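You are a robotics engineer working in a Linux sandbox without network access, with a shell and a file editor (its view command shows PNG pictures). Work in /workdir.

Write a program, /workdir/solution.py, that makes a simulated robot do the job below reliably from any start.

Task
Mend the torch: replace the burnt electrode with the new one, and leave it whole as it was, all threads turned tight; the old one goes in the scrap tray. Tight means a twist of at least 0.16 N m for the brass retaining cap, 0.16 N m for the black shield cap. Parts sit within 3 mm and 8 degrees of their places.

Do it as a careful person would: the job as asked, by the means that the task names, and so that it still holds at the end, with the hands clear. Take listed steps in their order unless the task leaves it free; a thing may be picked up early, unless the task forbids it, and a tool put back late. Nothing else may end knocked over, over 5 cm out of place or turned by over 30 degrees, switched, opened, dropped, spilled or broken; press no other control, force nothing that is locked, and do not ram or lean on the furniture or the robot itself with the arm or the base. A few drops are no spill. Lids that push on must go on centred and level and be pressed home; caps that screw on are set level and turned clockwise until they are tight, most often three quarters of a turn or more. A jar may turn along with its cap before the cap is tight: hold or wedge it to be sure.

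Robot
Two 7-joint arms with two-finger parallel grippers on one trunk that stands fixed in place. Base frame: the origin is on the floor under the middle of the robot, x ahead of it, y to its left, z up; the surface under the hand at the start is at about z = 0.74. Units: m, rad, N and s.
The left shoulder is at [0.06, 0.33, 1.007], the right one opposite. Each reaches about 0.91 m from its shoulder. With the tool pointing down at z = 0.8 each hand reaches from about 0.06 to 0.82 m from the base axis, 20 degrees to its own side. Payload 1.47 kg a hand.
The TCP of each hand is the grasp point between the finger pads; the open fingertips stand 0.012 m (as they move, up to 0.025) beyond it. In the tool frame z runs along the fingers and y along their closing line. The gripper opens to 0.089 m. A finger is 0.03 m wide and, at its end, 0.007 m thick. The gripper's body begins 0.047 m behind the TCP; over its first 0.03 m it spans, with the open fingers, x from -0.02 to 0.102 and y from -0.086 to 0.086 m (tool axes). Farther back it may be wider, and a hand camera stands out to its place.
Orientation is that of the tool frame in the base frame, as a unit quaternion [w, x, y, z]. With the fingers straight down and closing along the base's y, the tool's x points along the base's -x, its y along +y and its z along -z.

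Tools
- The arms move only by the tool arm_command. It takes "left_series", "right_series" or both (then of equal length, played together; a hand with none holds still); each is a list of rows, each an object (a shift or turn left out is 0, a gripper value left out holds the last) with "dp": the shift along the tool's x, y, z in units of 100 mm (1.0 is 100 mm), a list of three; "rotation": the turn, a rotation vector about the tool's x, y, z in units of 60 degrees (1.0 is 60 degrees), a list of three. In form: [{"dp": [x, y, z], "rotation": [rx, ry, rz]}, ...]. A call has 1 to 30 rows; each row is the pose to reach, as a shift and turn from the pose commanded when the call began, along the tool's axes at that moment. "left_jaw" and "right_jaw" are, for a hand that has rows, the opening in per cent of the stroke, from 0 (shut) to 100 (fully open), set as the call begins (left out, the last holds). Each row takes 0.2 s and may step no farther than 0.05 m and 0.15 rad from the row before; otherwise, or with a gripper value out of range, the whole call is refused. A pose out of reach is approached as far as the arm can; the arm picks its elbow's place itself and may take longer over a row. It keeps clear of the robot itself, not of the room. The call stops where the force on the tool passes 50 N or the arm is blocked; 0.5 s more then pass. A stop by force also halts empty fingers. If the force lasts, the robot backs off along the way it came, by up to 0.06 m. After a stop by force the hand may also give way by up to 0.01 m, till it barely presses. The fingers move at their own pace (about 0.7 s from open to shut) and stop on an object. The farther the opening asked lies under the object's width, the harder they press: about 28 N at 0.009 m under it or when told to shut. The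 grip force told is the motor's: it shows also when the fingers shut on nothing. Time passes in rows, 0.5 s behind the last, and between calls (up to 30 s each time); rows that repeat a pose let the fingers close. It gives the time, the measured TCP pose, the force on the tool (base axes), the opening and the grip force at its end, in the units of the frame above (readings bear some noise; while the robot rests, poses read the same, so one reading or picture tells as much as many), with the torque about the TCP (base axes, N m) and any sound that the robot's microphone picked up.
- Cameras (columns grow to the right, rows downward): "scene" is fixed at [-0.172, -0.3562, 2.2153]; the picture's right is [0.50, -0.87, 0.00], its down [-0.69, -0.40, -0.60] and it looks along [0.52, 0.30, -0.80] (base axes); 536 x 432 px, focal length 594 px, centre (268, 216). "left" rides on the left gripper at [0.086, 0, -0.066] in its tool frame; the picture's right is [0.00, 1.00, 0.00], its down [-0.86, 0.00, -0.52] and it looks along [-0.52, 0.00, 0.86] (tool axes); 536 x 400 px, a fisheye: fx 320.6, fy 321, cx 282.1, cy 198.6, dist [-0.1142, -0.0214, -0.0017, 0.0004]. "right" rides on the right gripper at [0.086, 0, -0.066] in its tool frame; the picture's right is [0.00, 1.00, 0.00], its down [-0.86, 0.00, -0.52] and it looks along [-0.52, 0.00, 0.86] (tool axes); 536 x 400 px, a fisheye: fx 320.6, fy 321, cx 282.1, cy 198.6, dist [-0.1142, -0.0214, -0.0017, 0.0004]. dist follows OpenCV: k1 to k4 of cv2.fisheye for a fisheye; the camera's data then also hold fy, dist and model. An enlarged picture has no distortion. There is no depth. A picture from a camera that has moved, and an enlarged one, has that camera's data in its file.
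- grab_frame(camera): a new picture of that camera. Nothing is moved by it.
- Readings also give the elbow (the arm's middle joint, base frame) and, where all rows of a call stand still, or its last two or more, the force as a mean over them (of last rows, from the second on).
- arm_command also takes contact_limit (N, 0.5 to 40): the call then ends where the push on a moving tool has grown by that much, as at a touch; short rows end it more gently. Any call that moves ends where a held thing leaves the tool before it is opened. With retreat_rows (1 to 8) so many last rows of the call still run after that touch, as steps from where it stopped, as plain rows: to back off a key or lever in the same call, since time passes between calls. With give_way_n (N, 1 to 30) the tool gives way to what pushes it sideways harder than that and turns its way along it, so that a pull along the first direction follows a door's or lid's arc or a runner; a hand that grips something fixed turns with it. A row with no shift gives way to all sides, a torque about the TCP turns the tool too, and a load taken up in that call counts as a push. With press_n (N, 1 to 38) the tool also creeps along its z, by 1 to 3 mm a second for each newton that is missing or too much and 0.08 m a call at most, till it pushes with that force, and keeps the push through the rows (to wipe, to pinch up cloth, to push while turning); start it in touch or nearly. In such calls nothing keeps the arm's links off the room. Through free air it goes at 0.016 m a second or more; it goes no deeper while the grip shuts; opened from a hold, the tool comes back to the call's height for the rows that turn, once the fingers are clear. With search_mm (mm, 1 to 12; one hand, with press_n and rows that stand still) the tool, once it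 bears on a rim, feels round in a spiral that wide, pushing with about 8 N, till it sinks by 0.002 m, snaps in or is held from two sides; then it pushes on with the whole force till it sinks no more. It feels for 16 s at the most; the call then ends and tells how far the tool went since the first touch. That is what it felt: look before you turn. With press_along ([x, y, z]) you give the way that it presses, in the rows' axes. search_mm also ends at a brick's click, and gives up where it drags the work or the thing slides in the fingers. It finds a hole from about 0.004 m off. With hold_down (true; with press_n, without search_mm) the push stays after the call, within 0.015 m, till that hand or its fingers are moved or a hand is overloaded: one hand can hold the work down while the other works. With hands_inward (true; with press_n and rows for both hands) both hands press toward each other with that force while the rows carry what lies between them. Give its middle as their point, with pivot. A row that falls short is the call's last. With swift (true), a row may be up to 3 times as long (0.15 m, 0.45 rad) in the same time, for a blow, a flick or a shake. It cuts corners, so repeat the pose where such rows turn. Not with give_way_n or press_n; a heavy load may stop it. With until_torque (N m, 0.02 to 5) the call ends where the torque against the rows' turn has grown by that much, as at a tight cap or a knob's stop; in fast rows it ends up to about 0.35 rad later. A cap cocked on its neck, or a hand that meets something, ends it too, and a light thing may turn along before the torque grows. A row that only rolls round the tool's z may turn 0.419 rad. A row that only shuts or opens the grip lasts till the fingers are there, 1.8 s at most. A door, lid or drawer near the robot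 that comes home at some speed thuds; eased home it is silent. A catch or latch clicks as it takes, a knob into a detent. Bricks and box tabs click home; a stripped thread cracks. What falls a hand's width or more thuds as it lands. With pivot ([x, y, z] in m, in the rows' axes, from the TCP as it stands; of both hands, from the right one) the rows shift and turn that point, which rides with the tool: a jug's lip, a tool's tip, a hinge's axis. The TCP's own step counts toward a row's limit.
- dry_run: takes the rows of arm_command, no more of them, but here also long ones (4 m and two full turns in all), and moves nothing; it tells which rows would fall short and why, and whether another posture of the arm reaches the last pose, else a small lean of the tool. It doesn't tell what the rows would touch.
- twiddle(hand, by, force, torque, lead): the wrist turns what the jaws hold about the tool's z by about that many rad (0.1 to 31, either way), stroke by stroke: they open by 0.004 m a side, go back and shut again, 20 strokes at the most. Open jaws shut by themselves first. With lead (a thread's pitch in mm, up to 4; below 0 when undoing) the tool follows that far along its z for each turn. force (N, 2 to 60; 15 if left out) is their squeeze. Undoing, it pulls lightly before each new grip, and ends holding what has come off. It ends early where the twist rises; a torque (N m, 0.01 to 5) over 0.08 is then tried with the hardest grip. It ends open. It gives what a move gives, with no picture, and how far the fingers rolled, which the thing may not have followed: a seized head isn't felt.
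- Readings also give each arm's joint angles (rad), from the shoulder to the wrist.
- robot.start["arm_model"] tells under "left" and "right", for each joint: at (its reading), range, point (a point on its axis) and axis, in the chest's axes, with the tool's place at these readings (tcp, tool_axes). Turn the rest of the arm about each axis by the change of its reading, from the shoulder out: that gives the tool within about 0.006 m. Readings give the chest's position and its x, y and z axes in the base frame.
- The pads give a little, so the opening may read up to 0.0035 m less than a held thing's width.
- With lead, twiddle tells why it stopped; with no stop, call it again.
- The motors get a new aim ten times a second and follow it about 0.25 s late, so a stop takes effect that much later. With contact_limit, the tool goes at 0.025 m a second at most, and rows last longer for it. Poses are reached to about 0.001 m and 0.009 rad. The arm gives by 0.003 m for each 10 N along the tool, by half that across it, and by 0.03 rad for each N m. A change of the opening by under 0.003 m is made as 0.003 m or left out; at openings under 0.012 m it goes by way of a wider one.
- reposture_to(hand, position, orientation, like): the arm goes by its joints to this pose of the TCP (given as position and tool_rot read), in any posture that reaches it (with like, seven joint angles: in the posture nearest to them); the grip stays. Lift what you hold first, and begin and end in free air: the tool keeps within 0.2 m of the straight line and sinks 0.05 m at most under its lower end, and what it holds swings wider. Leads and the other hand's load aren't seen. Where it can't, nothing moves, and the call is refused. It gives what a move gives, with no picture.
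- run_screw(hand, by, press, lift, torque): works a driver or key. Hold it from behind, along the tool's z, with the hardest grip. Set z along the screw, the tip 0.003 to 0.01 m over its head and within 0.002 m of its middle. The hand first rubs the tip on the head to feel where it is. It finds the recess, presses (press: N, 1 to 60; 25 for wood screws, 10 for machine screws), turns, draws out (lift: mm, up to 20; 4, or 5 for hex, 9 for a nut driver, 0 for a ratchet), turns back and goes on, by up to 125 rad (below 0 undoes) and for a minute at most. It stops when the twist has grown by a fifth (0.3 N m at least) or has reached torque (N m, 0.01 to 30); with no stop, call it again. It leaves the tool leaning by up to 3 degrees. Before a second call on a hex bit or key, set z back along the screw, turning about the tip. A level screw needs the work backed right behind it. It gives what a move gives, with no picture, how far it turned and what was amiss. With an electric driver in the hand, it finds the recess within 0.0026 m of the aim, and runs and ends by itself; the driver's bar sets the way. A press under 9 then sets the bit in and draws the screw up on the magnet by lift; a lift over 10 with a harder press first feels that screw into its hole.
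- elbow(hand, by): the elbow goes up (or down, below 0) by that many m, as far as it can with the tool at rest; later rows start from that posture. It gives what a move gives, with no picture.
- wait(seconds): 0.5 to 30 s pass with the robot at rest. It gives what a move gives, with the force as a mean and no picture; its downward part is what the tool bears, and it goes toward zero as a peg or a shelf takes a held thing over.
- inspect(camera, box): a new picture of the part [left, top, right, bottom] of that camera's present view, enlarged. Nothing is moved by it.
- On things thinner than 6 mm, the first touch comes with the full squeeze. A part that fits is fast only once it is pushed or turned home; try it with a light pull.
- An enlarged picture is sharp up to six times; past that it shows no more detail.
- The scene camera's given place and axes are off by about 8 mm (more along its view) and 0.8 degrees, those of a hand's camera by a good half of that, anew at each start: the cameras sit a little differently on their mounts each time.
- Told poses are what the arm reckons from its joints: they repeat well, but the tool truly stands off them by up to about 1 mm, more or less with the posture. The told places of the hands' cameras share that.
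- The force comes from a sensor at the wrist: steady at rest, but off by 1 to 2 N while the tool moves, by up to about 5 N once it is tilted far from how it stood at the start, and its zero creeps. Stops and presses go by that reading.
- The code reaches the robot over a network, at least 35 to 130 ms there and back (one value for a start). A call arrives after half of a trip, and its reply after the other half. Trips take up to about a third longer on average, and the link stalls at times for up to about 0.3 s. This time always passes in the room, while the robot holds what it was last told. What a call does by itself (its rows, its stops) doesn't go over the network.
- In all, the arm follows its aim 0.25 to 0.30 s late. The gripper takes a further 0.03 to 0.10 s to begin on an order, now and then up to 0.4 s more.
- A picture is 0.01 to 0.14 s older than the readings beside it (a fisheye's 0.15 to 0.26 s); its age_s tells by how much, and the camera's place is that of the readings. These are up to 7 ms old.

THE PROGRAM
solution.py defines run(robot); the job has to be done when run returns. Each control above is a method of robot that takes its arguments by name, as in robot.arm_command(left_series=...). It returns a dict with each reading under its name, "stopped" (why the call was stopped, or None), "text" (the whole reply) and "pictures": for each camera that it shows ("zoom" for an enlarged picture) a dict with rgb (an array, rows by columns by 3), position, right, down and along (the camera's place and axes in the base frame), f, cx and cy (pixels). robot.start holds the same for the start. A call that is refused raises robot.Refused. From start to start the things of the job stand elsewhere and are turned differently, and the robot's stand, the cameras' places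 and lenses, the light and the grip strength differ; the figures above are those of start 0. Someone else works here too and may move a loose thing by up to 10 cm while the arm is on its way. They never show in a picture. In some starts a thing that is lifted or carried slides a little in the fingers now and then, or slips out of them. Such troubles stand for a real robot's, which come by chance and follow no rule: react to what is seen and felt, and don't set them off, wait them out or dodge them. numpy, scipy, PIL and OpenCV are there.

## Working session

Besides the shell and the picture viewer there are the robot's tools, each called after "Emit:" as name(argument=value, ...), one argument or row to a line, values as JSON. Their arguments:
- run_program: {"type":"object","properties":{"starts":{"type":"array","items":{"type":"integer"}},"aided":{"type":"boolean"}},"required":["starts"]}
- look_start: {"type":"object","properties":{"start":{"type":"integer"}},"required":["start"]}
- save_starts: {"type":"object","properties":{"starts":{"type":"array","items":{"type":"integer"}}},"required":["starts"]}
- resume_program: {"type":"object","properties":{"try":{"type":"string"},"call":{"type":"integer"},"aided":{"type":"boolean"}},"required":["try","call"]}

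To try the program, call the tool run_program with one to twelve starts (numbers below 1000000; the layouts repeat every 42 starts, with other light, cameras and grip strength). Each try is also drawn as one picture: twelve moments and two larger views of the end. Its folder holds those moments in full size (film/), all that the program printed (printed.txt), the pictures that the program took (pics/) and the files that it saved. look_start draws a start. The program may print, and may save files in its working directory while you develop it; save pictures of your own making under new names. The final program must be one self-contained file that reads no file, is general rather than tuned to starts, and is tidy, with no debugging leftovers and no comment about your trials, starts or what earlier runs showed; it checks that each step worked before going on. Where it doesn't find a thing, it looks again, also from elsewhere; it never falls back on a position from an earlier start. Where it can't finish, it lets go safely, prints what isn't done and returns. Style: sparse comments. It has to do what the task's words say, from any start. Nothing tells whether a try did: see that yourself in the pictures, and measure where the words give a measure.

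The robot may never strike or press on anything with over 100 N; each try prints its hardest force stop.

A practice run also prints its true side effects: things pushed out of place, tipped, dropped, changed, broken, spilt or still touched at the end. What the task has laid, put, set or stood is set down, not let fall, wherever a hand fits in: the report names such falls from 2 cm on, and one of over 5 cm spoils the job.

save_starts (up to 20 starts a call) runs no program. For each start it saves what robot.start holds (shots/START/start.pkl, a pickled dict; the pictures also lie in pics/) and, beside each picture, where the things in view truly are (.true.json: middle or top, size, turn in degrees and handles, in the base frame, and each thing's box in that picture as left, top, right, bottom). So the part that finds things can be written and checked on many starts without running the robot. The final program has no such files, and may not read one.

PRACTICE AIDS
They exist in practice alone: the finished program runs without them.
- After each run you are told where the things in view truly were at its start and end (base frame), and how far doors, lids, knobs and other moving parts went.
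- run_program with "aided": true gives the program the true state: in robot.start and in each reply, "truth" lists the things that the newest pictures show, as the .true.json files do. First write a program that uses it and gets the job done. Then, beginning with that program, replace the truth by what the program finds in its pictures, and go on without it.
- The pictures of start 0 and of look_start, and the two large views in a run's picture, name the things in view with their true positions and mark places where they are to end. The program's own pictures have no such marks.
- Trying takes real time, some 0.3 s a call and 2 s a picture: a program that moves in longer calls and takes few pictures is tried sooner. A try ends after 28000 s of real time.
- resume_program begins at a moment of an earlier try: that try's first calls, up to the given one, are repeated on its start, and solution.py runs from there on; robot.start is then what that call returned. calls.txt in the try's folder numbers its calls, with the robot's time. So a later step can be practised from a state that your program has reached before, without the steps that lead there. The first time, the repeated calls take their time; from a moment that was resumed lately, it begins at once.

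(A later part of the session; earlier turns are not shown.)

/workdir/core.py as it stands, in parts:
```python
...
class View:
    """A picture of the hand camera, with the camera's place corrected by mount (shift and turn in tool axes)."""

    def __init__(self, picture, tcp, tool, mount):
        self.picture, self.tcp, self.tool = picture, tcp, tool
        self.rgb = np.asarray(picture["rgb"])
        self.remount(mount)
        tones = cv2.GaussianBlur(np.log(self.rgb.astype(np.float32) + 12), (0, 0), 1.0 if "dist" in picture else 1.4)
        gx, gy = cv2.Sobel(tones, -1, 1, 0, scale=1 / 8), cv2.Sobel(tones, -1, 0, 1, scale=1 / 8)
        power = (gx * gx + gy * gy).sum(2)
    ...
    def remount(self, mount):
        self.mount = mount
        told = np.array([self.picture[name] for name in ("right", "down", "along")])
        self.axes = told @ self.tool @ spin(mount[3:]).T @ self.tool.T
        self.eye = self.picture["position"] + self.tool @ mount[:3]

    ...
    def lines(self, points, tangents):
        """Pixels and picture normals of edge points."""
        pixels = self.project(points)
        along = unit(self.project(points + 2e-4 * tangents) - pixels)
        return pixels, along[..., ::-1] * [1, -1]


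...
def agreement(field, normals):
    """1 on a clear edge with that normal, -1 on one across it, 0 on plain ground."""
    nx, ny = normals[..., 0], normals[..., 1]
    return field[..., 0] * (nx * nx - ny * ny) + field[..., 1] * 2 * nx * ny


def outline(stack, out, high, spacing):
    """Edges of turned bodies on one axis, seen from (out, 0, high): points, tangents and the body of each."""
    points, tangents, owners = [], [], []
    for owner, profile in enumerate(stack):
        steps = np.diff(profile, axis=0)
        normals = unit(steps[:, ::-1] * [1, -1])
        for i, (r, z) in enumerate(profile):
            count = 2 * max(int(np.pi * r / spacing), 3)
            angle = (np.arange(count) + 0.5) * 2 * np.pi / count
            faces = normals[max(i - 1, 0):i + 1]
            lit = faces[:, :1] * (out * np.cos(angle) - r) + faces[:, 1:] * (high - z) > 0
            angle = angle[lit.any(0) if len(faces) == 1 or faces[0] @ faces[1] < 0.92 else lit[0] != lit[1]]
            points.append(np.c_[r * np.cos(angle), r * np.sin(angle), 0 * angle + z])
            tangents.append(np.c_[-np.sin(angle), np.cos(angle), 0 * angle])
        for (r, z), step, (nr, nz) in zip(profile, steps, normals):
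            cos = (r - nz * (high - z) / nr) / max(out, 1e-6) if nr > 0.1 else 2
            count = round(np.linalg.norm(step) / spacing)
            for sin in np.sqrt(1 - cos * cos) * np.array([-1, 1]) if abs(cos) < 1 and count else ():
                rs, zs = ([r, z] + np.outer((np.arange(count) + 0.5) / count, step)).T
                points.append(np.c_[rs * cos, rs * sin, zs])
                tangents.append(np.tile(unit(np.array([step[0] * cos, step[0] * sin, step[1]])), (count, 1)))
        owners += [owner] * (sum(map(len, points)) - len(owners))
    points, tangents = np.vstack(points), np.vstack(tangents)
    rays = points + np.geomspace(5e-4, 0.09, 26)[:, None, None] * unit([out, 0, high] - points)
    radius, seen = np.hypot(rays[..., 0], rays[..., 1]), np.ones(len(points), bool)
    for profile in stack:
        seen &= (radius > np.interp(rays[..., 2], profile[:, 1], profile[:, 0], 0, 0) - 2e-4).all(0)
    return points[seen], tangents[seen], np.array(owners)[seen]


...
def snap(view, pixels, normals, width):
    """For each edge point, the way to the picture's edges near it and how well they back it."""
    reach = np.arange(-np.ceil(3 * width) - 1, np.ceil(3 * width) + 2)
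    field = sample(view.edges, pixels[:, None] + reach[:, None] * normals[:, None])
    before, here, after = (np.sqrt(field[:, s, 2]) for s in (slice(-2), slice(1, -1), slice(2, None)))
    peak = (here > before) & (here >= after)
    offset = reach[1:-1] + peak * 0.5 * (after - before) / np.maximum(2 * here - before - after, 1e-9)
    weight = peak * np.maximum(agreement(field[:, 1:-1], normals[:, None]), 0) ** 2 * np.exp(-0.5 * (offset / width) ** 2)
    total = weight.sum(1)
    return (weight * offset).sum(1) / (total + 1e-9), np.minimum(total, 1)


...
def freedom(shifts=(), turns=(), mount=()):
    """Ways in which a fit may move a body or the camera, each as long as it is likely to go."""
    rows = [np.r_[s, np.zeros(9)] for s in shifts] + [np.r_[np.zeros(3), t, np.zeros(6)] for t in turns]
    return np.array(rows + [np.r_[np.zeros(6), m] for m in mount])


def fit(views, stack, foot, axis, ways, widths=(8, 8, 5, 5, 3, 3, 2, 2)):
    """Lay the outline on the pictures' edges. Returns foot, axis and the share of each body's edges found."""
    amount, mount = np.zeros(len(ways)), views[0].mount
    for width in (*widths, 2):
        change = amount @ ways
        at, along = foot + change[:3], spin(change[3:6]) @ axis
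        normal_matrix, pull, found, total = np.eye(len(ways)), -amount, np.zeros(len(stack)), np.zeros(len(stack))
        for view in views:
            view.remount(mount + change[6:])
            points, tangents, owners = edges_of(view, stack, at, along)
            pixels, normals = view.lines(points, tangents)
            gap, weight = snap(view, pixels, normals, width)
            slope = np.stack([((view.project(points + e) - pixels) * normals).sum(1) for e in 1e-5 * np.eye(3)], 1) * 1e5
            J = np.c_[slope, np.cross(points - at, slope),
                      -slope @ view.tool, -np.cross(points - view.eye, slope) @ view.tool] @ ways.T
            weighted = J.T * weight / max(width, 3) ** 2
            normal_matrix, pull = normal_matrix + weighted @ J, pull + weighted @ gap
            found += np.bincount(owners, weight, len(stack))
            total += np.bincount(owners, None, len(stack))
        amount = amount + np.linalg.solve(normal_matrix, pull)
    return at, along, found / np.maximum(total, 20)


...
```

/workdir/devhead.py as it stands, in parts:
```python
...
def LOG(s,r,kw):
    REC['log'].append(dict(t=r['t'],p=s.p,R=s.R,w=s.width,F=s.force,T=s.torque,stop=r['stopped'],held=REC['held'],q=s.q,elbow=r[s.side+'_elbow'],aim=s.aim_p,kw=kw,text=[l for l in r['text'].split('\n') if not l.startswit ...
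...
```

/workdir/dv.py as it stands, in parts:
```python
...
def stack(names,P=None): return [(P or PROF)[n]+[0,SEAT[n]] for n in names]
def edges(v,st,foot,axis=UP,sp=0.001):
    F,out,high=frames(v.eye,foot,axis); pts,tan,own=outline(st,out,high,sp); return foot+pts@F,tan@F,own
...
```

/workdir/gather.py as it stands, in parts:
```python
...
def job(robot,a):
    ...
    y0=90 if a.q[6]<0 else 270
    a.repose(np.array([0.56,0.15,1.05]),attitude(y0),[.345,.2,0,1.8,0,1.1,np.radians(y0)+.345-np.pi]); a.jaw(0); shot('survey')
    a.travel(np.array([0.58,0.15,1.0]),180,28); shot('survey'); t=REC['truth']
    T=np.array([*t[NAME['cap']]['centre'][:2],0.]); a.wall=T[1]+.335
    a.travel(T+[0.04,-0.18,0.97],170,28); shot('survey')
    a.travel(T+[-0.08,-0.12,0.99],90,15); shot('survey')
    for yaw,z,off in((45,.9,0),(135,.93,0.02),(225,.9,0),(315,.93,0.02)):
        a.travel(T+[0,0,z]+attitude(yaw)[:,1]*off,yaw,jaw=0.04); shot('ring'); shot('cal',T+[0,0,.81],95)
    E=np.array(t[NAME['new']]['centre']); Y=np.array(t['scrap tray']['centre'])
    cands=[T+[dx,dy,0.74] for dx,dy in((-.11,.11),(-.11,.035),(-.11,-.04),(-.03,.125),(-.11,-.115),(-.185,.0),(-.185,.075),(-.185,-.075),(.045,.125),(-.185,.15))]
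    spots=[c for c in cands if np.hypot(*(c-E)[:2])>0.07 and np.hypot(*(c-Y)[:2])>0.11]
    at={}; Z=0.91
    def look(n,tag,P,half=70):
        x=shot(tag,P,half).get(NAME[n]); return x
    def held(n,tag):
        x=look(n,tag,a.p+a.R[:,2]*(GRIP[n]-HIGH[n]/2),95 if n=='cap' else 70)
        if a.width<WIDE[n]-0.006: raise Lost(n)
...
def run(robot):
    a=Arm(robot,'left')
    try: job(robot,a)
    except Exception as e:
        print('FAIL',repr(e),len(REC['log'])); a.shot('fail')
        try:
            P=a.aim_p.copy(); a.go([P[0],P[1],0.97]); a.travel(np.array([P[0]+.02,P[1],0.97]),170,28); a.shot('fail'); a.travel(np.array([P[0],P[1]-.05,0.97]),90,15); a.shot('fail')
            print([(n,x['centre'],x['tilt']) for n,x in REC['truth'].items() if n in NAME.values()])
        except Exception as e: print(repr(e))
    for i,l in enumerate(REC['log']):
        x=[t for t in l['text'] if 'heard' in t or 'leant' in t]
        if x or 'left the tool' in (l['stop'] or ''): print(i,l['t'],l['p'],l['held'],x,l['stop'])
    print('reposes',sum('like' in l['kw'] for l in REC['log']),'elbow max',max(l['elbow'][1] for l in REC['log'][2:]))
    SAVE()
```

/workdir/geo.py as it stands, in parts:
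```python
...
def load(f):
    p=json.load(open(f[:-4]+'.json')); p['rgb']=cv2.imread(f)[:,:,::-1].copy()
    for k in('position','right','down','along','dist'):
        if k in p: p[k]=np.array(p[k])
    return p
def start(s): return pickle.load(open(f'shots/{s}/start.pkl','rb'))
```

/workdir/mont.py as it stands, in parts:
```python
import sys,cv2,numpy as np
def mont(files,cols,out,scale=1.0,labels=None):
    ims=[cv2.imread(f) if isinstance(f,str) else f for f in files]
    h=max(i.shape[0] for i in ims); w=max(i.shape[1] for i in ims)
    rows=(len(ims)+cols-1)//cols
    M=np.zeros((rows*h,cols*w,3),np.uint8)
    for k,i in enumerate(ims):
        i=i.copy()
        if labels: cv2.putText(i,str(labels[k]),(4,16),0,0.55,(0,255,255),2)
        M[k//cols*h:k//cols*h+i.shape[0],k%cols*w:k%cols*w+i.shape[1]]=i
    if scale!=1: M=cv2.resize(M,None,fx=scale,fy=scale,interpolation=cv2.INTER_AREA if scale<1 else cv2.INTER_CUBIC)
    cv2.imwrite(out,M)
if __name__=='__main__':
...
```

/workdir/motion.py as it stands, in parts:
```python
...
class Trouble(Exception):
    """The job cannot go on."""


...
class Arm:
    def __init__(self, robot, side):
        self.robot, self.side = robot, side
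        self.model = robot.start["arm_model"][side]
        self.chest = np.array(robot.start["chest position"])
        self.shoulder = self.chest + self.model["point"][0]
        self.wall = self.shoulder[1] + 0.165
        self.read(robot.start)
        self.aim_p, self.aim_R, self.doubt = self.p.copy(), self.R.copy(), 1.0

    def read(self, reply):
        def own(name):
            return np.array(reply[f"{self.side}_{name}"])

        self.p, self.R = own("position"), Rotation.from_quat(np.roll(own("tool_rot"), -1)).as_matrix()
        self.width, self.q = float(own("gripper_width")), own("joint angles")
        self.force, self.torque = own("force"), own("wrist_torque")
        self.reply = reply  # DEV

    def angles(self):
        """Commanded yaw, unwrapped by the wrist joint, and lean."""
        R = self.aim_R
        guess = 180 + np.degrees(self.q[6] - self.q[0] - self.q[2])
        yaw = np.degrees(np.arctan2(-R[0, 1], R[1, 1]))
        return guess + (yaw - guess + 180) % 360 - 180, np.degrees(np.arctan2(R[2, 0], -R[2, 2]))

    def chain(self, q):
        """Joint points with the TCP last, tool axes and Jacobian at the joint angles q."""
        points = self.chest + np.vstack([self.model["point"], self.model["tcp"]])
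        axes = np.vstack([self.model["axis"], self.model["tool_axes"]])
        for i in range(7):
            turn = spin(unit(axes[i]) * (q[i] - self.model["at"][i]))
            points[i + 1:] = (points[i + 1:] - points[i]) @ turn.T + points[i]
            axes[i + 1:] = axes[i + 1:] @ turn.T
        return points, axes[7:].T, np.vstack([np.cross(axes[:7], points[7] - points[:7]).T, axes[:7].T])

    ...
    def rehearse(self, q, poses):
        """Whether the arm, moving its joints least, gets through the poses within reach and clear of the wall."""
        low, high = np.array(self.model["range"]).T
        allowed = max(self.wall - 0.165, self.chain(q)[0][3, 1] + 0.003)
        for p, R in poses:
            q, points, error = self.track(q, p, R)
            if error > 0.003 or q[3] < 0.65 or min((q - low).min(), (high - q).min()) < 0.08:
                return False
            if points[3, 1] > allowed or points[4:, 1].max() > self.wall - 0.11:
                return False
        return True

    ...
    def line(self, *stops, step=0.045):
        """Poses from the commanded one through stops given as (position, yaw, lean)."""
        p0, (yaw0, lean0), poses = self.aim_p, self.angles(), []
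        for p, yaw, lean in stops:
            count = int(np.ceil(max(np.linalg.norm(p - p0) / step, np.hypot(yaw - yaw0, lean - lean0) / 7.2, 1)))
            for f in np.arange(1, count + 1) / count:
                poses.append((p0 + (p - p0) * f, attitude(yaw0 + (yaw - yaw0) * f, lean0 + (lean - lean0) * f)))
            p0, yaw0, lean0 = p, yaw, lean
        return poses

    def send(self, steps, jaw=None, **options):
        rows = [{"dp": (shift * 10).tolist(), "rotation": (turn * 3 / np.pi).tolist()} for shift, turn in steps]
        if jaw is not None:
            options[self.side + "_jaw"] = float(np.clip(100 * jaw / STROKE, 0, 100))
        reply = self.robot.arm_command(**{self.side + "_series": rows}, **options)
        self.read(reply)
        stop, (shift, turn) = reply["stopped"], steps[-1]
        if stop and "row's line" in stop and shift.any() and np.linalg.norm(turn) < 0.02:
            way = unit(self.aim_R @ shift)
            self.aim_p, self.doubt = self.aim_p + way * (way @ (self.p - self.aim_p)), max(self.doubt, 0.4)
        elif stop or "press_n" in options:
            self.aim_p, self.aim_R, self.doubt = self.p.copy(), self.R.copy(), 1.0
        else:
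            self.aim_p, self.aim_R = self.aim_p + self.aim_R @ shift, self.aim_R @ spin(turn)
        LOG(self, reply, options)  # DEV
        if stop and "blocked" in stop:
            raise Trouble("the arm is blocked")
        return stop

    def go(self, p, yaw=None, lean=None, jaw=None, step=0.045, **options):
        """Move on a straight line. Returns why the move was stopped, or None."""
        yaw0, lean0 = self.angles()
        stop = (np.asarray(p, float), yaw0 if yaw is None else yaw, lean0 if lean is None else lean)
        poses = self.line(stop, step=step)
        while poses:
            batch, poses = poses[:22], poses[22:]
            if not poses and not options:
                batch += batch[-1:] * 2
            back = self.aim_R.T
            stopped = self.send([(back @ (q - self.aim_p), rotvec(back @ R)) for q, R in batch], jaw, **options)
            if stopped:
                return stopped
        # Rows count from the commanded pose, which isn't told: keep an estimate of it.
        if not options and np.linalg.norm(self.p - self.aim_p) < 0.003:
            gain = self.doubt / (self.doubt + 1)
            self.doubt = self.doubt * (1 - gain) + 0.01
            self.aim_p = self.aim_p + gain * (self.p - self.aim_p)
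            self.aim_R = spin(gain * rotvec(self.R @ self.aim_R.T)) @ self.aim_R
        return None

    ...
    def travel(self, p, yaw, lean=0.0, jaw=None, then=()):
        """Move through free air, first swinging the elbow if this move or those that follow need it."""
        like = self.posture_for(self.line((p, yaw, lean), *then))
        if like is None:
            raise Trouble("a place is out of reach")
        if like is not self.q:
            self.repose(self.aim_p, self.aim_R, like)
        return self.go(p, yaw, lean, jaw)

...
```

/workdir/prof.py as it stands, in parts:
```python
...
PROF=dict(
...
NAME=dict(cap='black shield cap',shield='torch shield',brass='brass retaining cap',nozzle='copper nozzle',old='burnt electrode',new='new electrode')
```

```bash
cd /workdir && mkdir -p src && cat > src/a_motion.py <<'E'
"""Replace the burnt electrode of the plasma torch, with the left hand and its camera."""
import cv2
import numpy as np
from scipy.spatial.transform import Rotation

UP = np.array([0.0, 0.0, 1.0])
TABLE = 0.74
TRAVEL = TABLE + 0.18
STROKE = 0.089
CELL = 0.004


class Trouble(Exception):
    """The job cannot go on."""


class Dropped(Trouble):
    """The held part has left the fingers."""


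def unit(v):
    return v / np.maximum(np.linalg.norm(v, axis=-1, keepdims=True), 1e-12)


def spin(vector):
    return cv2.Rodrigues(np.asarray(vector, float))[0]


def rotvec(matrix):
    return Rotation.from_matrix(matrix).as_rotvec()


def attitude(yaw, lean=0.0):
    """Tool axes. At yaw 0 the camera is on the robot's side; lean tips the fingers toward the camera's side."""
    return spin(UP * np.radians(yaw)) @ spin([0, np.radians(lean), 0]) @ np.diag([-1.0, 1.0, -1.0])


def at_height(point, z):
    return np.array([point[0], point[1], z])


def bearing(vector):
    return np.degrees(np.arctan2(vector[1], vector[0]))


def apart(a, b):
    return np.linalg.norm((a - b)[..., :2], axis=-1)


def grid(centre, reach, step):
    side = np.arange(-reach, reach + step / 2, step)
    return centre + np.stack(np.meshgrid(side, side, [0.0], indexing="ij"), -1)[:, :, 0]


class Arm:
    def __init__(self, robot, side):
        self.robot, self.side = robot, side
        self.model = robot.start["arm_model"][side]
        self.chest = np.array(robot.start["chest position"])
        self.shoulder = self.chest + self.model["point"][0]
        self.wall = self.shoulder[1] + 0.165
        self.load = None
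        self.read(robot.start)
        self.aim_p, self.aim_R, self.doubt = self.p.copy(), self.R.copy(), 1.0

    def read(self, reply):
        def own(name):
            return np.array(reply[f"{self.side}_{name}"])

        self.p, self.R = own("position"), Rotation.from_quat(np.roll(own("tool_rot"), -1)).as_matrix()
        self.width, self.q = float(own("gripper_width")), own("joint angles")
        self.force, self.torque = own("force"), own("wrist_torque")

    def mind(self, stop):
        if self.load and (self.width < 0.005 or "left the tool" in (stop or "")):
            part, self.load = self.load, None
            raise Dropped(f"the {part.name} slipped out of the fingers")
        if "blocked" in (stop or ""):
            raise Trouble("the arm is blocked")
        return stop

    def angles(self):
        """Commanded yaw, unwrapped by the wrist joint, and lean."""
        R = self.aim_R
        guess = 180 + np.degrees(self.q[6] - self.q[0] - self.q[2])
        yaw = np.degrees(np.arctan2(-R[0, 1], R[1, 1]))
        return guess + (yaw - guess + 180) % 360 - 180, np.degrees(np.arctan2(R[2, 0], -R[2, 2]))

    def chain(self, q):
        """Joint points with the TCP last, tool axes and Jacobian at the joint angles q."""
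        points = self.chest + np.vstack([self.model["point"], self.model["tcp"]])
        axes = np.vstack([self.model["axis"], self.model["tool_axes"]])
        for i in range(7):
            turn = spin(unit(axes[i]) * (q[i] - self.model["at"][i]))
            points[i + 1:] = (points[i + 1:] - points[i]) @ turn.T + points[i]
            axes[i + 1:] = axes[i + 1:] @ turn.T
        return points, axes[7:].T, np.vstack([np.cross(axes[:7], points[7] - points[:7]).T, axes[:7].T])

    def track(self, q, p, R):
        for _ in range(3):
            points, axes, J = self.chain(q)
            error = np.r_[p - points[7], rotvec(R @ axes.T)]
            q = q + J.T @ np.linalg.solve(J @ J.T + 1e-5 * np.eye(6), error)
        return q, points, np.linalg.norm(error)

    def rehearse(self, q, poses):
        """Whether the arm, moving its joints least, gets through the poses within reach and clear of the wall."""
        low, high = np.array(self.model["range"]).T
        allowed = max(self.wall - 0.165, self.chain(q)[0][3, 1] + 0.003)
        for p, R in poses:
            q, points, error = self.track(q, p, R)
            if error > 0.003 or q[3] < 0.65 or min((q - low).min(), (high - q).min()) < 0.08:
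                return False
            if points[3, 1] > allowed or points[4:7, 1].max() > self.wall - 0.11:
                return False
        return True

    def posture_for(self, *stops):
        """Joint angles at the present pose from which the stops can be passed, or None."""
        poses = self.line(*stops)
        if self.rehearse(self.q, poses):
            return self.q
        for way in (-1, 1):
            q = self.q
            for step in range(1, 13):
                points, _, J = self.chain(q)
                idle = np.linalg.svd(J)[2][-1]
                idle *= way * np.sign(self.chain(q + 0.01 * idle)[0][3, 1] - points[3, 1])
                q, points, _ = self.track(q + 0.12 * idle, self.aim_p, self.aim_R)
                if way > 0 and points[3, 1] > self.wall - 0.165 or points[3, 1] < self.shoulder[1] - 0.2:
                    break
                if step % 3 == 0 and self.rehearse(q, poses):
                    return q
        return None

    def line(self, *stops, step=0.045):
        """Poses from the commanded one through stops given as (position, yaw, lean)."""
        p0, (yaw0, lean0), poses = self.aim_p, self.angles(), []
        for p, yaw, lean in stops:
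            count = int(np.ceil(max(np.linalg.norm(p - p0) / step, np.hypot(yaw - yaw0, lean - lean0) / 7.2, 1)))
            for f in np.arange(1, count + 1) / count:
                poses.append((p0 + (p - p0) * f, attitude(yaw0 + (yaw - yaw0) * f, lean0 + (lean - lean0) * f)))
            p0, yaw0, lean0 = p, yaw, lean
        return poses

    def send(self, steps, jaw=None, **options):
        rows = [{"dp": (shift * 10).tolist(), "rotation": (turn * 3 / np.pi).tolist()} for shift, turn in steps]
        if jaw is not None:
            options[self.side + "_jaw"] = float(np.clip(100 * jaw / STROKE, 0, 100))
        reply = self.robot.arm_command(**{self.side + "_series": rows}, **options)
        self.read(reply)
        stop, (shift, turn) = reply["stopped"], steps[-1]
        if stop and "row's line" in stop and shift.any() and np.linalg.norm(turn) < 0.02:
            way = unit(self.aim_R @ shift)
            self.aim_p, self.doubt = self.aim_p + way * (way @ (self.p - self.aim_p)), max(self.doubt, 0.4)
        elif stop or "press_n" in options:
            self.aim_p, self.aim_R, self.doubt = self.p.copy(), self.R.copy(), 1.0
        else:
            self.aim_p, self.aim_R = self.aim_p + self.aim_R @ shift, self.aim_R @ spin(turn)
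        LOG(self, reply, options)  # DEV
        return self.mind(stop)

    def go(self, p, yaw=None, lean=None, jaw=None, step=0.045, **options):
        """Move on a straight line. Returns why the move was stopped, or None."""
        yaw0, lean0 = self.angles()
        poses = self.line((p, yaw0 if yaw is None else yaw, lean0 if lean is None else lean), step=step)
        while poses:
            batch, poses = poses[:22], poses[22:]
            if not poses and not options:
                batch += batch[-1:] * 2
            back = self.aim_R.T
            stop = self.send([(back @ (q - self.aim_p), rotvec(back @ R)) for q, R in batch], jaw, **options)
            if stop:
                return stop
        # Rows count from the commanded pose, which isn't told: keep an estimate of it.
        if not options and np.linalg.norm(self.p - self.aim_p) < 0.003:
            gain = self.doubt / (self.doubt + 1)
            self.doubt = self.doubt * (1 - gain) + 0.01
            self.aim_p = self.aim_p + gain * (self.p - self.aim_p)
            self.aim_R = spin(gain * rotvec(self.R @ self.aim_R.T)) @ self.aim_R
        return None

    def touch(self, p, limit):
        """Creep toward p. Returns whether something was met on the way."""
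        return self.go(p, step=0.004, contact_limit=limit) is not None

    def rise(self):
        if self.aim_p[2] < TRAVEL - 0.002:
            self.go(at_height(self.aim_p, TRAVEL), step=0.02 if self.load else 0.045)

    def repose(self, p, R, like):
        quaternion = np.roll(Rotation.from_matrix(R).as_quat(), 1)
        reply = self.robot.reposture_to(hand=self.side, position=p.tolist(), orientation=quaternion.tolist(),
                                        like=np.asarray(like).tolist())
        self.read(reply)
        LOG(self, reply, {"like": like})  # DEV
        if reply["stopped"] or np.linalg.norm(self.p - p) > 0.005:
            self.aim_p, self.aim_R, self.doubt = self.p.copy(), self.R.copy(), 1.0
        else:
            self.aim_p, self.aim_R, self.doubt = p.copy(), R, 0.3
        self.mind(reply["stopped"])

    def home(self):
        """Take up a posture high over the work from which most places are easy to reach."""
        yaw = 90 if self.q[6] < 0 else 270
        if self.aim_p[2] < TABLE + 0.24:
            self.go(at_height(self.aim_p, TABLE + 0.25))
        self.repose(self.shoulder + [0.5, -0.18, 0.04], attitude(yaw),
                    [0.345, 0.2, 0, 1.8, 0, 1.1, np.radians(yaw) + 0.345 - np.pi])

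    def travel(self, p, yaw, lean=0.0, jaw=None, then=()):
        """Move through free air, first changing the posture if this move or those that follow need it."""
        self.rise()
        like = self.posture_for((p, yaw, lean), *then)
        if like is None:
            self.home()
            like = self.posture_for((p, yaw, lean), *then)
        if like is None:
            raise Trouble("a place is out of reach")
        if like is not self.q:
            self.repose(self.aim_p, self.aim_R, like)
        if self.go(p, yaw, lean, jaw):
            raise Trouble("the hand met something on its way")

    def jaw(self, opening):
        self.send([(np.zeros(3), np.zeros(3))], opening)

    def let_go(self, opening):
        self.load = None
        self.jaw(opening)

    def roll(self, degrees, rise=0.0, step=23.0, **options):
        """Turn the upright hand anticlockwise as seen from above."""
        count = max(int(np.ceil(abs(degrees) / step)), 1)
        shares = np.arange(1, count + 1) / count
        return self.send([(-UP * rise * f, -UP * np.radians(degrees) * f) for f in shares], **options)

    def swing_to(self, azimuth):
        """Turn the whole arm about its shoulder."""
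        offset = self.p - self.shoulder
        turns = np.outer(np.arange(1, 15) / 14, UP * np.radians(azimuth - bearing(offset)))
        self.send([(self.R.T @ (spin(turn) @ offset - offset), self.R.T @ turn) for turn in turns])
E
cat > src/b_vision.py <<'E'
from a_motion import *  # DEV


def box(x, y, z, step=0.006):
    sides = [np.linspace(low, high, int((high - low) / step) + 2) for low, high in (x, y, z)]
    points = np.stack(np.meshgrid(*sides), -1).reshape(-1, 3)
    return points[((points == points.min(0)) | (points == points.max(0))).any(1)]


def finger_points(opening):
    half = opening / 2
    finger = np.vstack([box((-0.015, 0.015), (half, half + 0.008), (0.005, 0.025)),
                        box((-0.015, 0.015), (half, half + 0.016), (-0.02, 0.005)),
                        box((-0.02, 0.02), (half + 0.005, half + 0.035), (-0.05, -0.025))])
    return np.vstack([finger, finger * [1, -1, 1]])


def hand_points(opening):
    """Points on the outside of the fingers, the gripper's body, the camera and the wrist, in tool axes."""
    around = np.arange(32) * np.pi / 16
    wrist = [(0.05 * np.cos(a), 0.055 * np.sin(a), -z) for a in around for z in np.arange(0.075, 0.3, 0.015)]
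    return np.vstack([finger_points(opening), wrist,
                      box((-0.02, 0.02), (-0.04 - opening / 2, 0.04 + opening / 2), (-0.077, -0.047)),
                      box((0.065, 0.104), (-0.02, 0.02), (-0.1, -0.047)),
                      box((-0.065, -0.045), (-0.025, 0.025), (-0.14, -0.09))])


class View:
    """A picture of the hand camera, with the camera's place corrected by mount (shift and turn in tool axes)."""

    def __init__(self, picture, arm, mount):
        self.picture, self.tcp, self.tool = picture, arm.p, arm.R
        self.remount(mount)
        rgb, wide = np.asarray(picture["rgb"], np.float32), "dist" in picture
        self.size = np.array(rgb.shape[1::-1])
        self.clear = np.ones(rgb.shape[:2], np.uint8)
        if wide:
            hand = self.project(arm.p + finger_points(arm.width) @ arm.R.T)
            hand = np.vstack([hand, self.size * [[0.1, 1], [0.95, 1]]])
            cv2.fillConvexPoly(self.clear, cv2.convexHull(hand.astype(np.int32)), 0)
        # Tones are red against green, blue against green, and green, on a log scale.
        logs = np.log(cv2.GaussianBlur(rgb, (0, 0), 0.8 if wide else 2.5) + 4)
        self.tones = logs @ np.float32([[1, 0, 0], [-1, -1, 1], [0, 1, 0]]) * self.clear[..., None]
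        # Edges are kept as the cosine and sine of twice their direction, and their power.
        logs = cv2.GaussianBlur(np.log(rgb + 12), (0, 0), 1.0 if wide else 1.4)
        gx, gy = cv2.Sobel(logs, -1, 1, 0, scale=1 / 8), cv2.Sobel(logs, -1, 0, 1, scale=1 / 8)
        power = (gx * gx + gy * gy).sum(2)
        scale = self.clear / (power + 6 * np.median(power) + 2e-5)
        self.edges = np.dstack([(gx * gx - gy * gy).sum(2) * scale, 2 * (gx * gy).sum(2) * scale, power])

    def remount(self, mount):
        self.mount = mount
        told = np.array([self.picture[name] for name in ("right", "down", "along")])
        self.axes = told @ self.tool @ spin(mount[3:]).T @ self.tool.T
        self.eye = self.picture["position"] + self.tool @ mount[:3]

    def project(self, points):
        picture, local = self.picture, (points - self.eye) @ self.axes.T
        if "dist" in picture:
            radius = np.maximum(np.hypot(local[..., 0], local[..., 1]), 1e-9)
            angle = np.arctan2(radius, local[..., 2])
            scale = np.where(angle < 1.1, angle * np.polyval([*picture["dist"][::-1], 1], angle * angle), 9) / radius
        else:
            scale = 1 / np.maximum(local[..., 2], 1e-3)
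        focal = [picture["f"], picture.get("fy", picture["f"])]
        return local[..., :2] * scale[..., None] * focal + [picture["cx"], picture["cy"]]

    def lines(self, points, tangents):
        """Pixels and picture normals of edge points."""
        pixels = self.project(points)
        along = unit(self.project(points + 2e-4 * tangents) - pixels)
        return pixels, along[..., ::-1] * [1, -1]

    def shows(self, tone, spread):
        return (np.abs(self.tones - tone) < spread).all(2).astype(np.float32)


def sample(image, pixels):
    flat = pixels.reshape(-1, 2).astype(np.float32)
    flat = np.pad(flat, ((0, 1024 - len(flat) % 1024), (0, 0))).reshape(-1, 1024, 2)
    values = cv2.remap(image, flat, None, cv2.INTER_LINEAR).reshape(-1, *image.shape[2:])
    return values[:pixels.size // 2].reshape(*pixels.shape[:-1], *image.shape[2:])


def agreement(field, normals):
    """1 on a clear edge with that normal, -1 on one across it, 0 on plain ground."""
    nx, ny = normals[..., 0], normals[..., 1]
    return field[..., 0] * (nx * nx - ny * ny) + field[..., 1] * 2 * nx * ny


def outline(stack, out, high, spacing):
    """Edges of turned bodies on one axis, seen from (out, 0, high): points, tangents and the body of each."""
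    points, tangents, owners = [], [], []
    for owner, profile in enumerate(stack):
        steps = np.diff(profile, axis=0)
        normals = unit(steps[:, ::-1] * [1, -1])
        for i, (r, z) in enumerate(profile):
            count = 2 * max(int(np.pi * r / spacing), 3)
            angle = (np.arange(count) + 0.5) * 2 * np.pi / count
            faces = normals[max(i - 1, 0):i + 1]
            lit = faces[:, :1] * (out * np.cos(angle) - r) + faces[:, 1:] * (high - z) > 0
            angle = angle[lit.any(0) if len(faces) == 1 or faces[0] @ faces[1] < 0.92 else lit[0] != lit[1]]
            points.append(np.c_[r * np.cos(angle), r * np.sin(angle), 0 * angle + z])
            tangents.append(np.c_[-np.sin(angle), np.cos(angle), 0 * angle])
        for (r, z), step, (nr, nz) in zip(profile, steps, normals):
            cos = (r - nz * (high - z) / nr) / max(out, 1e-6) if nr > 0.1 else 2
            count = round(np.linalg.norm(step) / spacing)
            for sin in np.sqrt(1 - cos * cos) * np.array([-1, 1]) if abs(cos) < 1 and count else ():
                rs, zs = ([r, z] + np.outer((np.arange(count) + 0.5) / count, step)).T
                points.append(np.c_[rs * cos, rs * sin, zs])
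                tangents.append(np.tile(unit(np.array([step[0] * cos, step[0] * sin, step[1]])), (count, 1)))
        owners += [owner] * (sum(map(len, points)) - len(owners))
    points, tangents = np.vstack(points), np.vstack(tangents)
    rays = points + np.geomspace(5e-4, 0.09, 26)[:, None, None] * unit([out, 0, high] - points)
    radius, seen = np.hypot(rays[..., 0], rays[..., 1]), np.ones(len(points), bool)
    for profile in stack:
        seen &= (radius > np.interp(rays[..., 2], profile[:, 1], profile[:, 0], 0, 0) - 2e-4).all(0)
    return points[seen], tangents[seen], np.array(owners)[seen]


def frames(eye, feet, axis):
    """For bodies at feet along axis: their axes as rows, x toward the eye, and the eye's place in them."""
    axis = np.broadcast_to(axis, feet.shape)
    high = ((eye - feet) * axis).sum(-1)
    across = eye - feet - high[..., None] * axis
    x = unit(across)
    return np.stack([x, np.cross(axis, x), axis], -2), np.linalg.norm(across, axis=-1), high


def rank(view, stack, feet, axis, blur, spacing):
    """How well the picture's edges back each of many places."""
    field = cv2.GaussianBlur(view.edges[..., :2], (0, 0), blur)
    frame, out, high = frames(view.eye, feet, axis)
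    groups, scores = np.round(np.arctan2(out, high) / 0.1), np.zeros(len(feet))
    for group in np.unique(groups):
        members = np.flatnonzero(groups == group)
        points, tangents, _ = outline(stack, out[members].mean(), high[members].mean(), spacing)
        for some in np.array_split(members, 1 + len(members) // 2000):
            pixels, normals = view.lines(feet[some, None] + points @ frame[some], tangents @ frame[some])
            scores[some] = agreement(sample(field, pixels), normals).mean(1)
    return scores


def snap(view, pixels, normals, width):
    """For each edge point, the way to the picture's edges near it and how well they back it."""
    reach = np.arange(-np.ceil(3 * width) - 1, np.ceil(3 * width) + 2)
    field = sample(view.edges, pixels[:, None] + reach[:, None] * normals[:, None])
    before, here, after = (np.sqrt(field[:, s, 2]) for s in (slice(-2), slice(1, -1), slice(2, None)))
    peak = (here > before) & (here >= after)
    offset = reach[1:-1] + peak * 0.5 * (after - before) / np.maximum(2 * here - before - after, 1e-9)
    weight = peak * np.maximum(agreement(field[:, 1:-1], normals[:, None]), 0) ** 2
    weight = weight * np.exp(-0.5 * (offset / width) ** 2)
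    total = weight.sum(1)
    return (weight * offset).sum(1) / (total + 1e-9), np.minimum(total, 1)


def freedom(shifts=(), turns=(), mount=()):
    """Ways in which a fit may move a body or the camera, each as long as it is likely to go."""
    rows = [np.r_[s, np.zeros(9)] for s in shifts] + [np.r_[np.zeros(3), t, np.zeros(6)] for t in turns]
    return np.array(rows + [np.r_[np.zeros(6), m] for m in mount])


def fit(views, stack, foot, axis, ways, widest):
    """Lay the outline on the pictures' edges. Returns foot, axis and the share of each body's edges found."""
    amount, mount = np.zeros(len(ways)), views[0].mount
    for width in np.repeat([w for w in (40, 30, 20, 12, 8, 5, 3, 2) if w <= widest], 2):
        change = amount @ ways
        at, along = foot + change[:3], spin(change[3:6]) @ axis
        stiffness, pull, found, total = np.eye(len(ways)), -amount, np.zeros(len(stack)), np.zeros(len(stack))
        for view in views:
            view.remount(mount + change[6:])
            frame, out, high = frames(view.eye, at, along)
            points, tangents, owners = outline(stack, out, high, 0.001)
            points = at + points @ frame
            pixels, normals = view.lines(points, tangents @ frame)
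            inside = ((pixels > 3) & (pixels < view.size - 4)).all(1)
            gap, weight = snap(view, pixels, normals, width)
            slope = np.stack([((view.project(points + e) - pixels) * normals).sum(1) for e in 1e-5 * np.eye(3)], 1)
            J = 1e5 * np.c_[slope, np.cross(points - at, slope),
                            -slope @ view.tool, -np.cross(points - view.eye, slope) @ view.tool] @ ways.T
            weighted = J.T * weight * inside / max(width, 3) ** 2
            stiffness, pull = stiffness + weighted @ J, pull + weighted @ gap
            found += np.bincount(owners, weight * inside, len(stack))
            total += np.bincount(owners, 0.5 + 0.5 * inside, len(stack))
        amount = amount + np.linalg.solve(stiffness, pull)
    return at, along, found / np.maximum(total, 20)
E
```

```text
(no output)
```

```bash
cd /workdir && cat > src/c_world.py <<'E'
from b_vision import *  # DEV

# Tones against the table's wood, and their spread.
WOOD = (-0.005, -0.01, -0.2), (0.055, 0.12, 0.7)
COPPER = (0.42, -0.45, -0.6), (0.2, 0.3, 0.9)
BURNT = (-0.05, 0.24, -1.5), (0.13, 0.15, 0.7)
BRASS = (0.17, -0.65, -0.55), (0.14, 0.35, 0.8)
STEEL = (-0.04, 0.08, -0.45), (0.12, 0.2, 0.8)
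BLACK = (-0.02, 0.1, -1.35), (0.12, 0.2, 0.6)
TIN = (-0.21, 0.25, 0.1), (0.12, 0.2, 1.0)

# Half lengths and height, and the height of the tray's floor.
PLATE = np.array([0.05, 0.06, 0.008])
TRAY = np.array([0.045, 0.04, 0.025])
TRAY_FLOOR = 0.004


class Part:
    """A turned part, in mm: its profile (radius, height), its foot's height in the torch, and how it is gripped."""

    def __init__(self, name, profile, seat=0, grip=0, width=0, tone=STEEL, droop=0, threaded=False):
        self.name, self.tone, self.droop, self.threaded = name, tone, droop, threaded
        self.profile, self.seat, self.grip, self.width = (np.array(mm) / 1000 for mm in (profile, seat, grip, width))
        self.radius, self.height = self.profile.max(0)
        self.opening = 2 * self.radius + 0.015
        self.foot, self.axis, self.in_torch = None, UP, False

    def middle(self):
        return self.foot + self.axis * self.height / 2

    def extent(self, axis, way):
        """How far the part reaches from its foot along way."""
        cos = np.clip(axis @ way, -1, 1)
        return (self.profile @ [np.sqrt(1 - cos * cos), cos]).max()

    def rests(self):
        """The axes with which it can rest on the table, upright first."""
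        side = spin([0, np.radians(90 + self.droop), 0]) @ UP
        return [UP, -UP] + [spin(UP * np.radians(heading)) @ side for heading in range(0, 360, 15)]

    def coloured(self, view, wood, feet, axis):
        """The share of its surface that shows its colour, if it were at feet."""
        z = np.linspace(0.12, 0.88, 5) * self.height
        r = np.interp(z, self.profile[:, 1], self.profile[:, 0])
        skin = np.vstack([np.c_[r * np.cos(angle), r * np.sin(angle), z] for angle in (-0.6, 0, 0.6)])
        pixels = view.project(feet[..., None, :] + skin @ frames(view.eye, feet, axis)[0])
        return sample(view.shows(wood + self.tone[0], self.tone[1]), pixels).mean(-1)


def disc(cells):
    side = np.arange(-cells, cells + 1)
    return (np.hypot(side[:, None], side) < cells + 0.3).astype(np.uint8)


class Table:
    """The table top round the torch: where bare wood shows, and how high the rest may stand."""

    def __init__(self, torch, views):
        self.cells, self.torch = grid(torch, 0.4, CELL), torch
        self.tray, self.tray_axes = None, None
        tones = np.array([sample(view.tones, view.project(self.cells)) for view in views])
        seen = tones[..., 2] > 0.5
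        near = tones[seen & (apart(self.cells, torch) < 0.2)]
        self.wood = np.median(near, 0)
        for _ in range(3):
            self.wood = np.median(near[(np.abs(near - self.wood) < [0.12, 0.2, 0.7]).all(1)], 0)
        votes = (np.abs(tones - self.wood - WOOD[0]) < WOOD[1]).all(-1).sum(0)
        free = (votes >= np.maximum(0.25 * seen.sum(0), 1)).astype(np.uint8)
        _, blobs, stats, _ = cv2.connectedComponentsWithStats(1 - cv2.morphologyEx(free, cv2.MORPH_OPEN, disc(2)))
        self.blocked = (blobs > 0) & (stats[blobs, cv2.CC_STAT_AREA] > 5)
        self.wall = self.cells[0, (~self.blocked).sum(0) * CELL > 0.1, 1].max(initial=torch[1] + 0.3)
        self.blocked &= self.outside(torch, np.eye(3), PLATE) > 0.01

    def outside(self, centre, axes, size):
        return (np.abs((self.cells - centre) @ axes)[..., :2] - size[:2]).max(-1)

    def heights(self, parts):
        # Unknown things are taken to rise like the leaning cards: the deeper, the higher.
        run = self.blocked * CELL
        for i in range(1, len(run)):
            run[i] += run[i - 1] * self.blocked[i]
        heights = np.clip(2 * run, 0.03, 0.3) * self.blocked
        heights[self.outside(self.torch, np.eye(3), PLATE) < 0.001] = PLATE[2]
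        if self.tray is not None:
            outside = self.outside(self.tray, self.tray_axes, TRAY)
            heights[outside < 0.002] = TRAY[2] + 0.002
            heights[outside < -0.005] = TRAY_FLOOR
        for part in parts:
            for z in np.linspace(0, part.height, 12):
                r, centre = np.interp(z, part.profile[:, 1], part.profile[:, 0]), part.foot + part.axis * z
                top = centre[2] + r * np.hypot(*part.axis[:2]) + 0.004 - TABLE
                heights = np.maximum(heights, top * (apart(self.cells, centre) < r + CELL / 2))
        return heights.astype(np.float32)

    def rooms(self, poses, opening, parts):
        """For each pose of the hand, by how many cells (up to 3) it clears things; -1 where it meets them."""
        heights = self.heights(parts)
        grown = np.array([cv2.dilate(heights, disc(cells)) for cells in range(4)])
        hand, rooms = hand_points(opening), []
        for tcp, yaw, lean in poses:
            points = tcp + hand @ attitude(yaw, lean).T - self.cells[0, 0]
            i, j = np.clip(np.round(points[:, :2] / CELL).astype(int), 0, len(heights) - 1).T
            rooms.append((points[:, 2] > grown[:, i, j]).all(1).sum() - 1)
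        return np.array(rooms)

    def bare(self, view, spot, radius):
        around = self.cells[apart(self.cells, spot) < radius]
        return sample(view.shows(self.wood + WOOD[0], WOOD[1]), view.project(around)).mean() > 0.8

    def see_tray(self, view):
        """Look for the tray's rim round a patch of tin. Returns whether it was found."""
        tin = sample(view.shows(self.wood + TIN[0], TIN[1]), view.project(self.cells + UP * TRAY[2] / 2))
        wood = sample(view.shows(self.wood + WOOD[0], WOOD[1]), view.project(self.cells))
        ring = disc(21) - np.pad(disc(17), 4)
        inner, outer = cv2.blur(tin, (13, 13)), cv2.filter2D(wood, -1, ring / ring.sum())
        centres = self.cells[(inner > 0.5) & (outer > 0.35)]
        if not len(centres):
            return False
        along = np.linspace(-0.75, 0.75, 12)
        ways = [spin(UP * np.pi / 2 * quarter) for quarter in range(4)]
        rim = np.vstack([np.c_[0 * along + 1, along, 0 * along + 1] @ way.T for way in ways]) * (TRAY - [0.001, 0.001, 0])
        tangents = np.repeat([way[:, 1] for way in ways], len(along), 0)
        field, best = cv2.GaussianBlur(view.edges[..., :2], (0, 0), 2), (0, None, None)
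        for axes in (spin(UP * np.radians(turn)) for turn in range(0, 180, 5)):
            pixels, normals = view.lines(centres[:, None] + rim @ axes.T, tangents @ axes.T)
            scores = agreement(sample(field, pixels), normals).mean(1)
            if scores.max() > best[0]:
                best = scores.max(), centres[scores.argmax()], axes
        self.score = best[0]  # DEV
        if best[0] > 0.45:
            _, self.tray, self.tray_axes = best
            self.blocked &= self.outside(self.tray, self.tray_axes, TRAY) > 0.014
        return best[0] > 0.45
E
cat > dw.py <<'E'
import sys; sys.path.insert(0,'/workdir/src')
import pickle,glob,time,types
from c_world import *
from mont import mont
from prof import NAME
np.set_printoptions(precision=3, suppress=True, linewidth=220)
def L(r): return pickle.load(open(glob.glob(f'/workdir/runs/{r}')[-1]+'/data.pkl','rb'))
def V(p,m=np.zeros(6)): return View(p['pic'],types.SimpleNamespace(p=p['p'],R=p['R'],width=p['w']),m)
RUNS=['021_start103']+['022_start%d'%s for s in(100,101,102,104,105,106,107,108,109,116)]
M=pickle.load(open('/workdir/mounts.pkl','rb'))
def hmap(h,s=2):
    im=cv2.applyColorMap((np.sqrt(np.clip(h/.3,0,1))*255).astype(np.uint8),cv2.COLORMAP_TURBO); im[h==0]=255
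    return cv2.resize(im[::-1,::-1],None,fx=s,fy=s,interpolation=cv2.INTER_NEAREST)
E
cat > t8.py <<'E'
from dw import *
ims=[]
for r in RUNS:
    D=L(r); m,T=M[r]; t0=time.time()
    vs=[V(p,m) for p in D['pics'] if p['tag'] in('survey','ring')]
    tb=Table(T,vs); t1=time.time(); out=[]
    Y=[p['truth']['scrap tray'] for p in D['pics'] if 'scrap tray' in p['truth']][0]
    for p in D['pics']:
        if p['tag'] not in('survey','ring','tray'): continue
        tb.score=-1; t2=Table.__new__(Table); t2.__dict__=dict(tb.__dict__); t2.blocked=tb.blocked.copy()
        ok=t2.see_tray(V(p,m))
        out.append('%s%.2f%s'%(p['tag'][0],t2.score,((1000*(t2.tray-Y['centre'])[:2]).round(),round((bearing(t2.tray_axes[:,0])-Y['yaw']+90)%180-90)) if ok else ''))
    print(r,'wall %.3f'%(tb.wall-T[1]),'%.1fs %.1fs'%(t1-t0,time.time()-t1),' '.join(out).replace('array',''))
    any(tb.see_tray(v) for v in vs)
    ims.append(hmap(tb.heights([])))
mont(ims,4,'v/a.png',labels=RUNS)
E
python t8.py
```

```text
021_start103 wall 0.332 0.4s 8.4s s0.66(([1., 5.]), 2) s0.42 s0.40 s0.64(([1., 1.]), 2) r0.34 r0.65(([1., 1.]), 2) r0.24 r0.64(([1., 5.]), 2) t0.60(([1., 1.]), 2)
022_start100 wall 0.332 0.3s 9.1s s0.73(([-2.,  6.]), 1) s0.78(([2., 2.]), 1) s0.42 s0.70(([2., 2.]), 1) r0.43 r0.76(([2., 2.]), 1) r0.48(([-234.,  318.]), 26) r0.71(([-2.,  2.]), 1) t0.66(([ 2., -2.]), 1)
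022_start101 wall 0.328 0.3s 6.8s s0.54(([279.,  42.]), 87) s0.75(([3., 2.]), 2) s0.59(([279.,  58.]), -88) s0.62(([-1., -2.]), 2) r0.39 r0.51(([3., 2.]), 2) r0.24 r0.54(([-1.,  2.]), 2) t0.55(([ 3., -2.]), 2)
022_start102 wall 0.328 0.2s 8.8s s0.73(([-1.,  2.]), -2) s0.57(([-1., -2.]), 3) s0.44 s0.71(([-1., -2.]), -2) r0.40 r0.69(([3., 2.]), 3) r0.24 r0.73(([-1.,  2.]), -2) t0.68(([-1., -2.]), -2)
022_start104 wall 0.336 0.3s 8.5s s0.60(([-2., -0.]), 2) s0.56(([2., 4.]), 2) s0.33 s0.56(([ 2., -4.]), -3) r0.38 r0.71(([ 2., -0.]), -3) r0.24 r0.63(([-2.,  4.]), 2) t0.56(([ 2., -0.]), 2)
022_start105 wall 0.328 0.3s 7.4s s0.54(([305.,  30.]), -74) s0.77(([1., 2.]), 1) s0.44 s0.67(([1., 2.]), 1) r0.44 r0.48(([1., 2.]), 1) r0.35 r0.50(([-3.,  6.]), 1) t0.67(([1., 2.]), 1)
022_start106 wall 0.332 0.3s 9.8s s0.71(([-1.,  0.]), 0) s0.73(([-1.,  0.]), 0) s0.47(([-145.,  468.]), -75) s0.70(([-1., -4.]), 0) r0.44 r0.77(([-1.,  0.]), 0) r0.26 r0.75(([-1.,  4.]), 0) t0.67(([-1., -4.]), 0)
022_start107 wall 0.332 0.3s 9.2s s0.57(([-0., -2.]), 1) s0.63(([-0.,  2.]), 1) s0.39 s0.58(([-0., -2.]), 1) r0.41 r0.51(([-0.,  2.]), 1) r0.37 r0.54(([-4.,  2.]), 1) t0.60(([-0., -2.]), 1)
022_start108 wall 0.336 0.3s 9.2s s0.69(([-1., -3.]), 1) s0.70(([-1.,  1.]), 1) s0.52(([287., -35.]), 6) s0.67(([-1., -3.]), 1) r0.42 r0.72(([3., 1.]), 1) r0.39 r0.68(([-1.,  1.]), 1)
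022_start109 wall 0.332 0.5s 8.6s s0.65(([311.,  28.]), 85) s0.54(([303.,  36.]), -5) s0.54(([307.,  48.]), 0) s0.64(([3., 0.]), 0) r0.43 r0.74(([3., 4.]), 0) r0.27 r0.75(([-1.,  4.]), 0) t0.64(([3., 0.]), 0)
022_start116 wall 0.328 0.3s 9.5s s0.74(([-0.,  1.]), -1) s0.79(([4., 1.]), -1) s0.44 s0.69(([-0., -3.]), -1) r0.39 r0.78(([4., 1.]), -1) r0.30 r0.75(([-0.,  1.]), -1) t0.69(([ 4., -3.]), -1)
```

```bash
cd /workdir && python - <<'E'
import re
s=open('src/c_world.py').read()
s=s.replace('''        wood = sample(view.shows(self.wood + WOOD[0], WOOD[1]), view.project(self.cells))
''','').replace('''        inner, outer = cv2.blur(tin, (13, 13)), cv2.filter2D(wood, -1, ring / ring.sum())
        centres = self.cells[(inner > 0.5) & (outer > 0.35)]
''','''        hemmed = cv2.filter2D(np.float32(self.blocked), -1, ring / ring.sum())
        centres = self.cells[(cv2.blur(tin, (13, 13)) > 0.5) & (hemmed < 0.3)]
''')
open('src/c_world.py','w').write(s)
E
python t8.py
```

```text
021_start103 wall 0.332 0.5s 2.0s s0.66(([1., 5.]), 2) s0.14 s0.27 s0.64(([1., 1.]), 2) r0.10 r0.65(([1., 1.]), 2) r0.17 r0.64(([1., 5.]), 2) t0.60(([1., 1.]), 2)
022_start100 wall 0.332 0.4s 2.6s s0.73(([-2.,  6.]), 1) s0.78(([2., 2.]), 1) s0.34 s0.70(([2., 2.]), 1) r0.16 r0.76(([2., 2.]), 1) r0.19 r0.71(([-2.,  2.]), 1) t0.66(([ 2., -2.]), 1)
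022_start101 wall 0.328 0.4s 2.1s s0.40 s0.75(([3., 2.]), 2) s0.31 s0.62(([-1., -2.]), 2) r0.39 r0.51(([3., 2.]), 2) r0.16 r0.54(([-1.,  2.]), 2) t0.55(([ 3., -2.]), 2)
022_start102 wall 0.328 0.3s 2.2s s0.73(([-1.,  2.]), -2) s0.57(([-1., -2.]), 3) s0.32 s0.71(([-1., -2.]), -2) r-1.00 r0.69(([3., 2.]), 3) r0.18 r0.73(([-1.,  2.]), -2) t0.68(([-1., -2.]), -2)
022_start104 wall 0.336 0.3s 1.9s s0.60(([-2., -0.]), 2) s0.56(([2., 4.]), 2) s0.33 s0.56(([ 2., -4.]), -3) r0.38 r0.71(([ 2., -0.]), -3) r0.20 r0.63(([-2.,  4.]), 2) t0.56(([ 2., -0.]), 2)
022_start105 wall 0.328 0.3s 2.0s s0.41 s0.77(([1., 2.]), 1) s0.25 s0.67(([1., 2.]), 1) r0.44 r0.48(([1., 2.]), 1) r0.35 r0.50(([-3.,  6.]), 1) t0.67(([1., 2.]), 1)
022_start106 wall 0.332 0.3s 2.5s s0.71(([-1.,  0.]), 0) s0.73(([-1.,  0.]), 0) s0.37 s0.70(([-1., -4.]), 0) r0.44 r0.77(([-1.,  0.]), 0) r0.26 r0.75(([-1.,  4.]), 0) t0.67(([-1., -4.]), 0)
022_start107 wall 0.332 0.4s 2.3s s0.57(([-0., -2.]), 1) s0.63(([-0.,  2.]), 1) s0.32 s0.58(([-0., -2.]), 1) r0.41 r0.51(([-0.,  2.]), 1) r0.28 r0.54(([-4.,  2.]), 1) t0.60(([-0., -2.]), 1)
022_start108 wall 0.336 0.3s 2.1s s0.69(([-1., -3.]), 1) s0.70(([-1.,  1.]), 1) s0.30 s0.67(([-1., -3.]), 1) r0.33 r0.72(([3., 1.]), 1) r0.19 r0.68(([-1.,  1.]), 1)
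022_start109 wall 0.332 0.4s 2.0s s0.42 s0.50(([3., 4.]), 0) s0.25 s0.64(([3., 0.]), 0) r0.23 r0.74(([3., 4.]), 0) r0.23 r0.75(([-1.,  4.]), 0) t0.64(([3., 0.]), 0)
022_start116 wall 0.328 0.3s 2.2s s0.74(([-0.,  1.]), -1) s0.79(([4., 1.]), -1) s0.35 s0.69(([-0., -3.]), -1) r0.13 r0.78(([4., 1.]), -1) r0.15 r0.75(([-0.,  1.]), -1) t0.69(([ 4., -3.]), -1)
```

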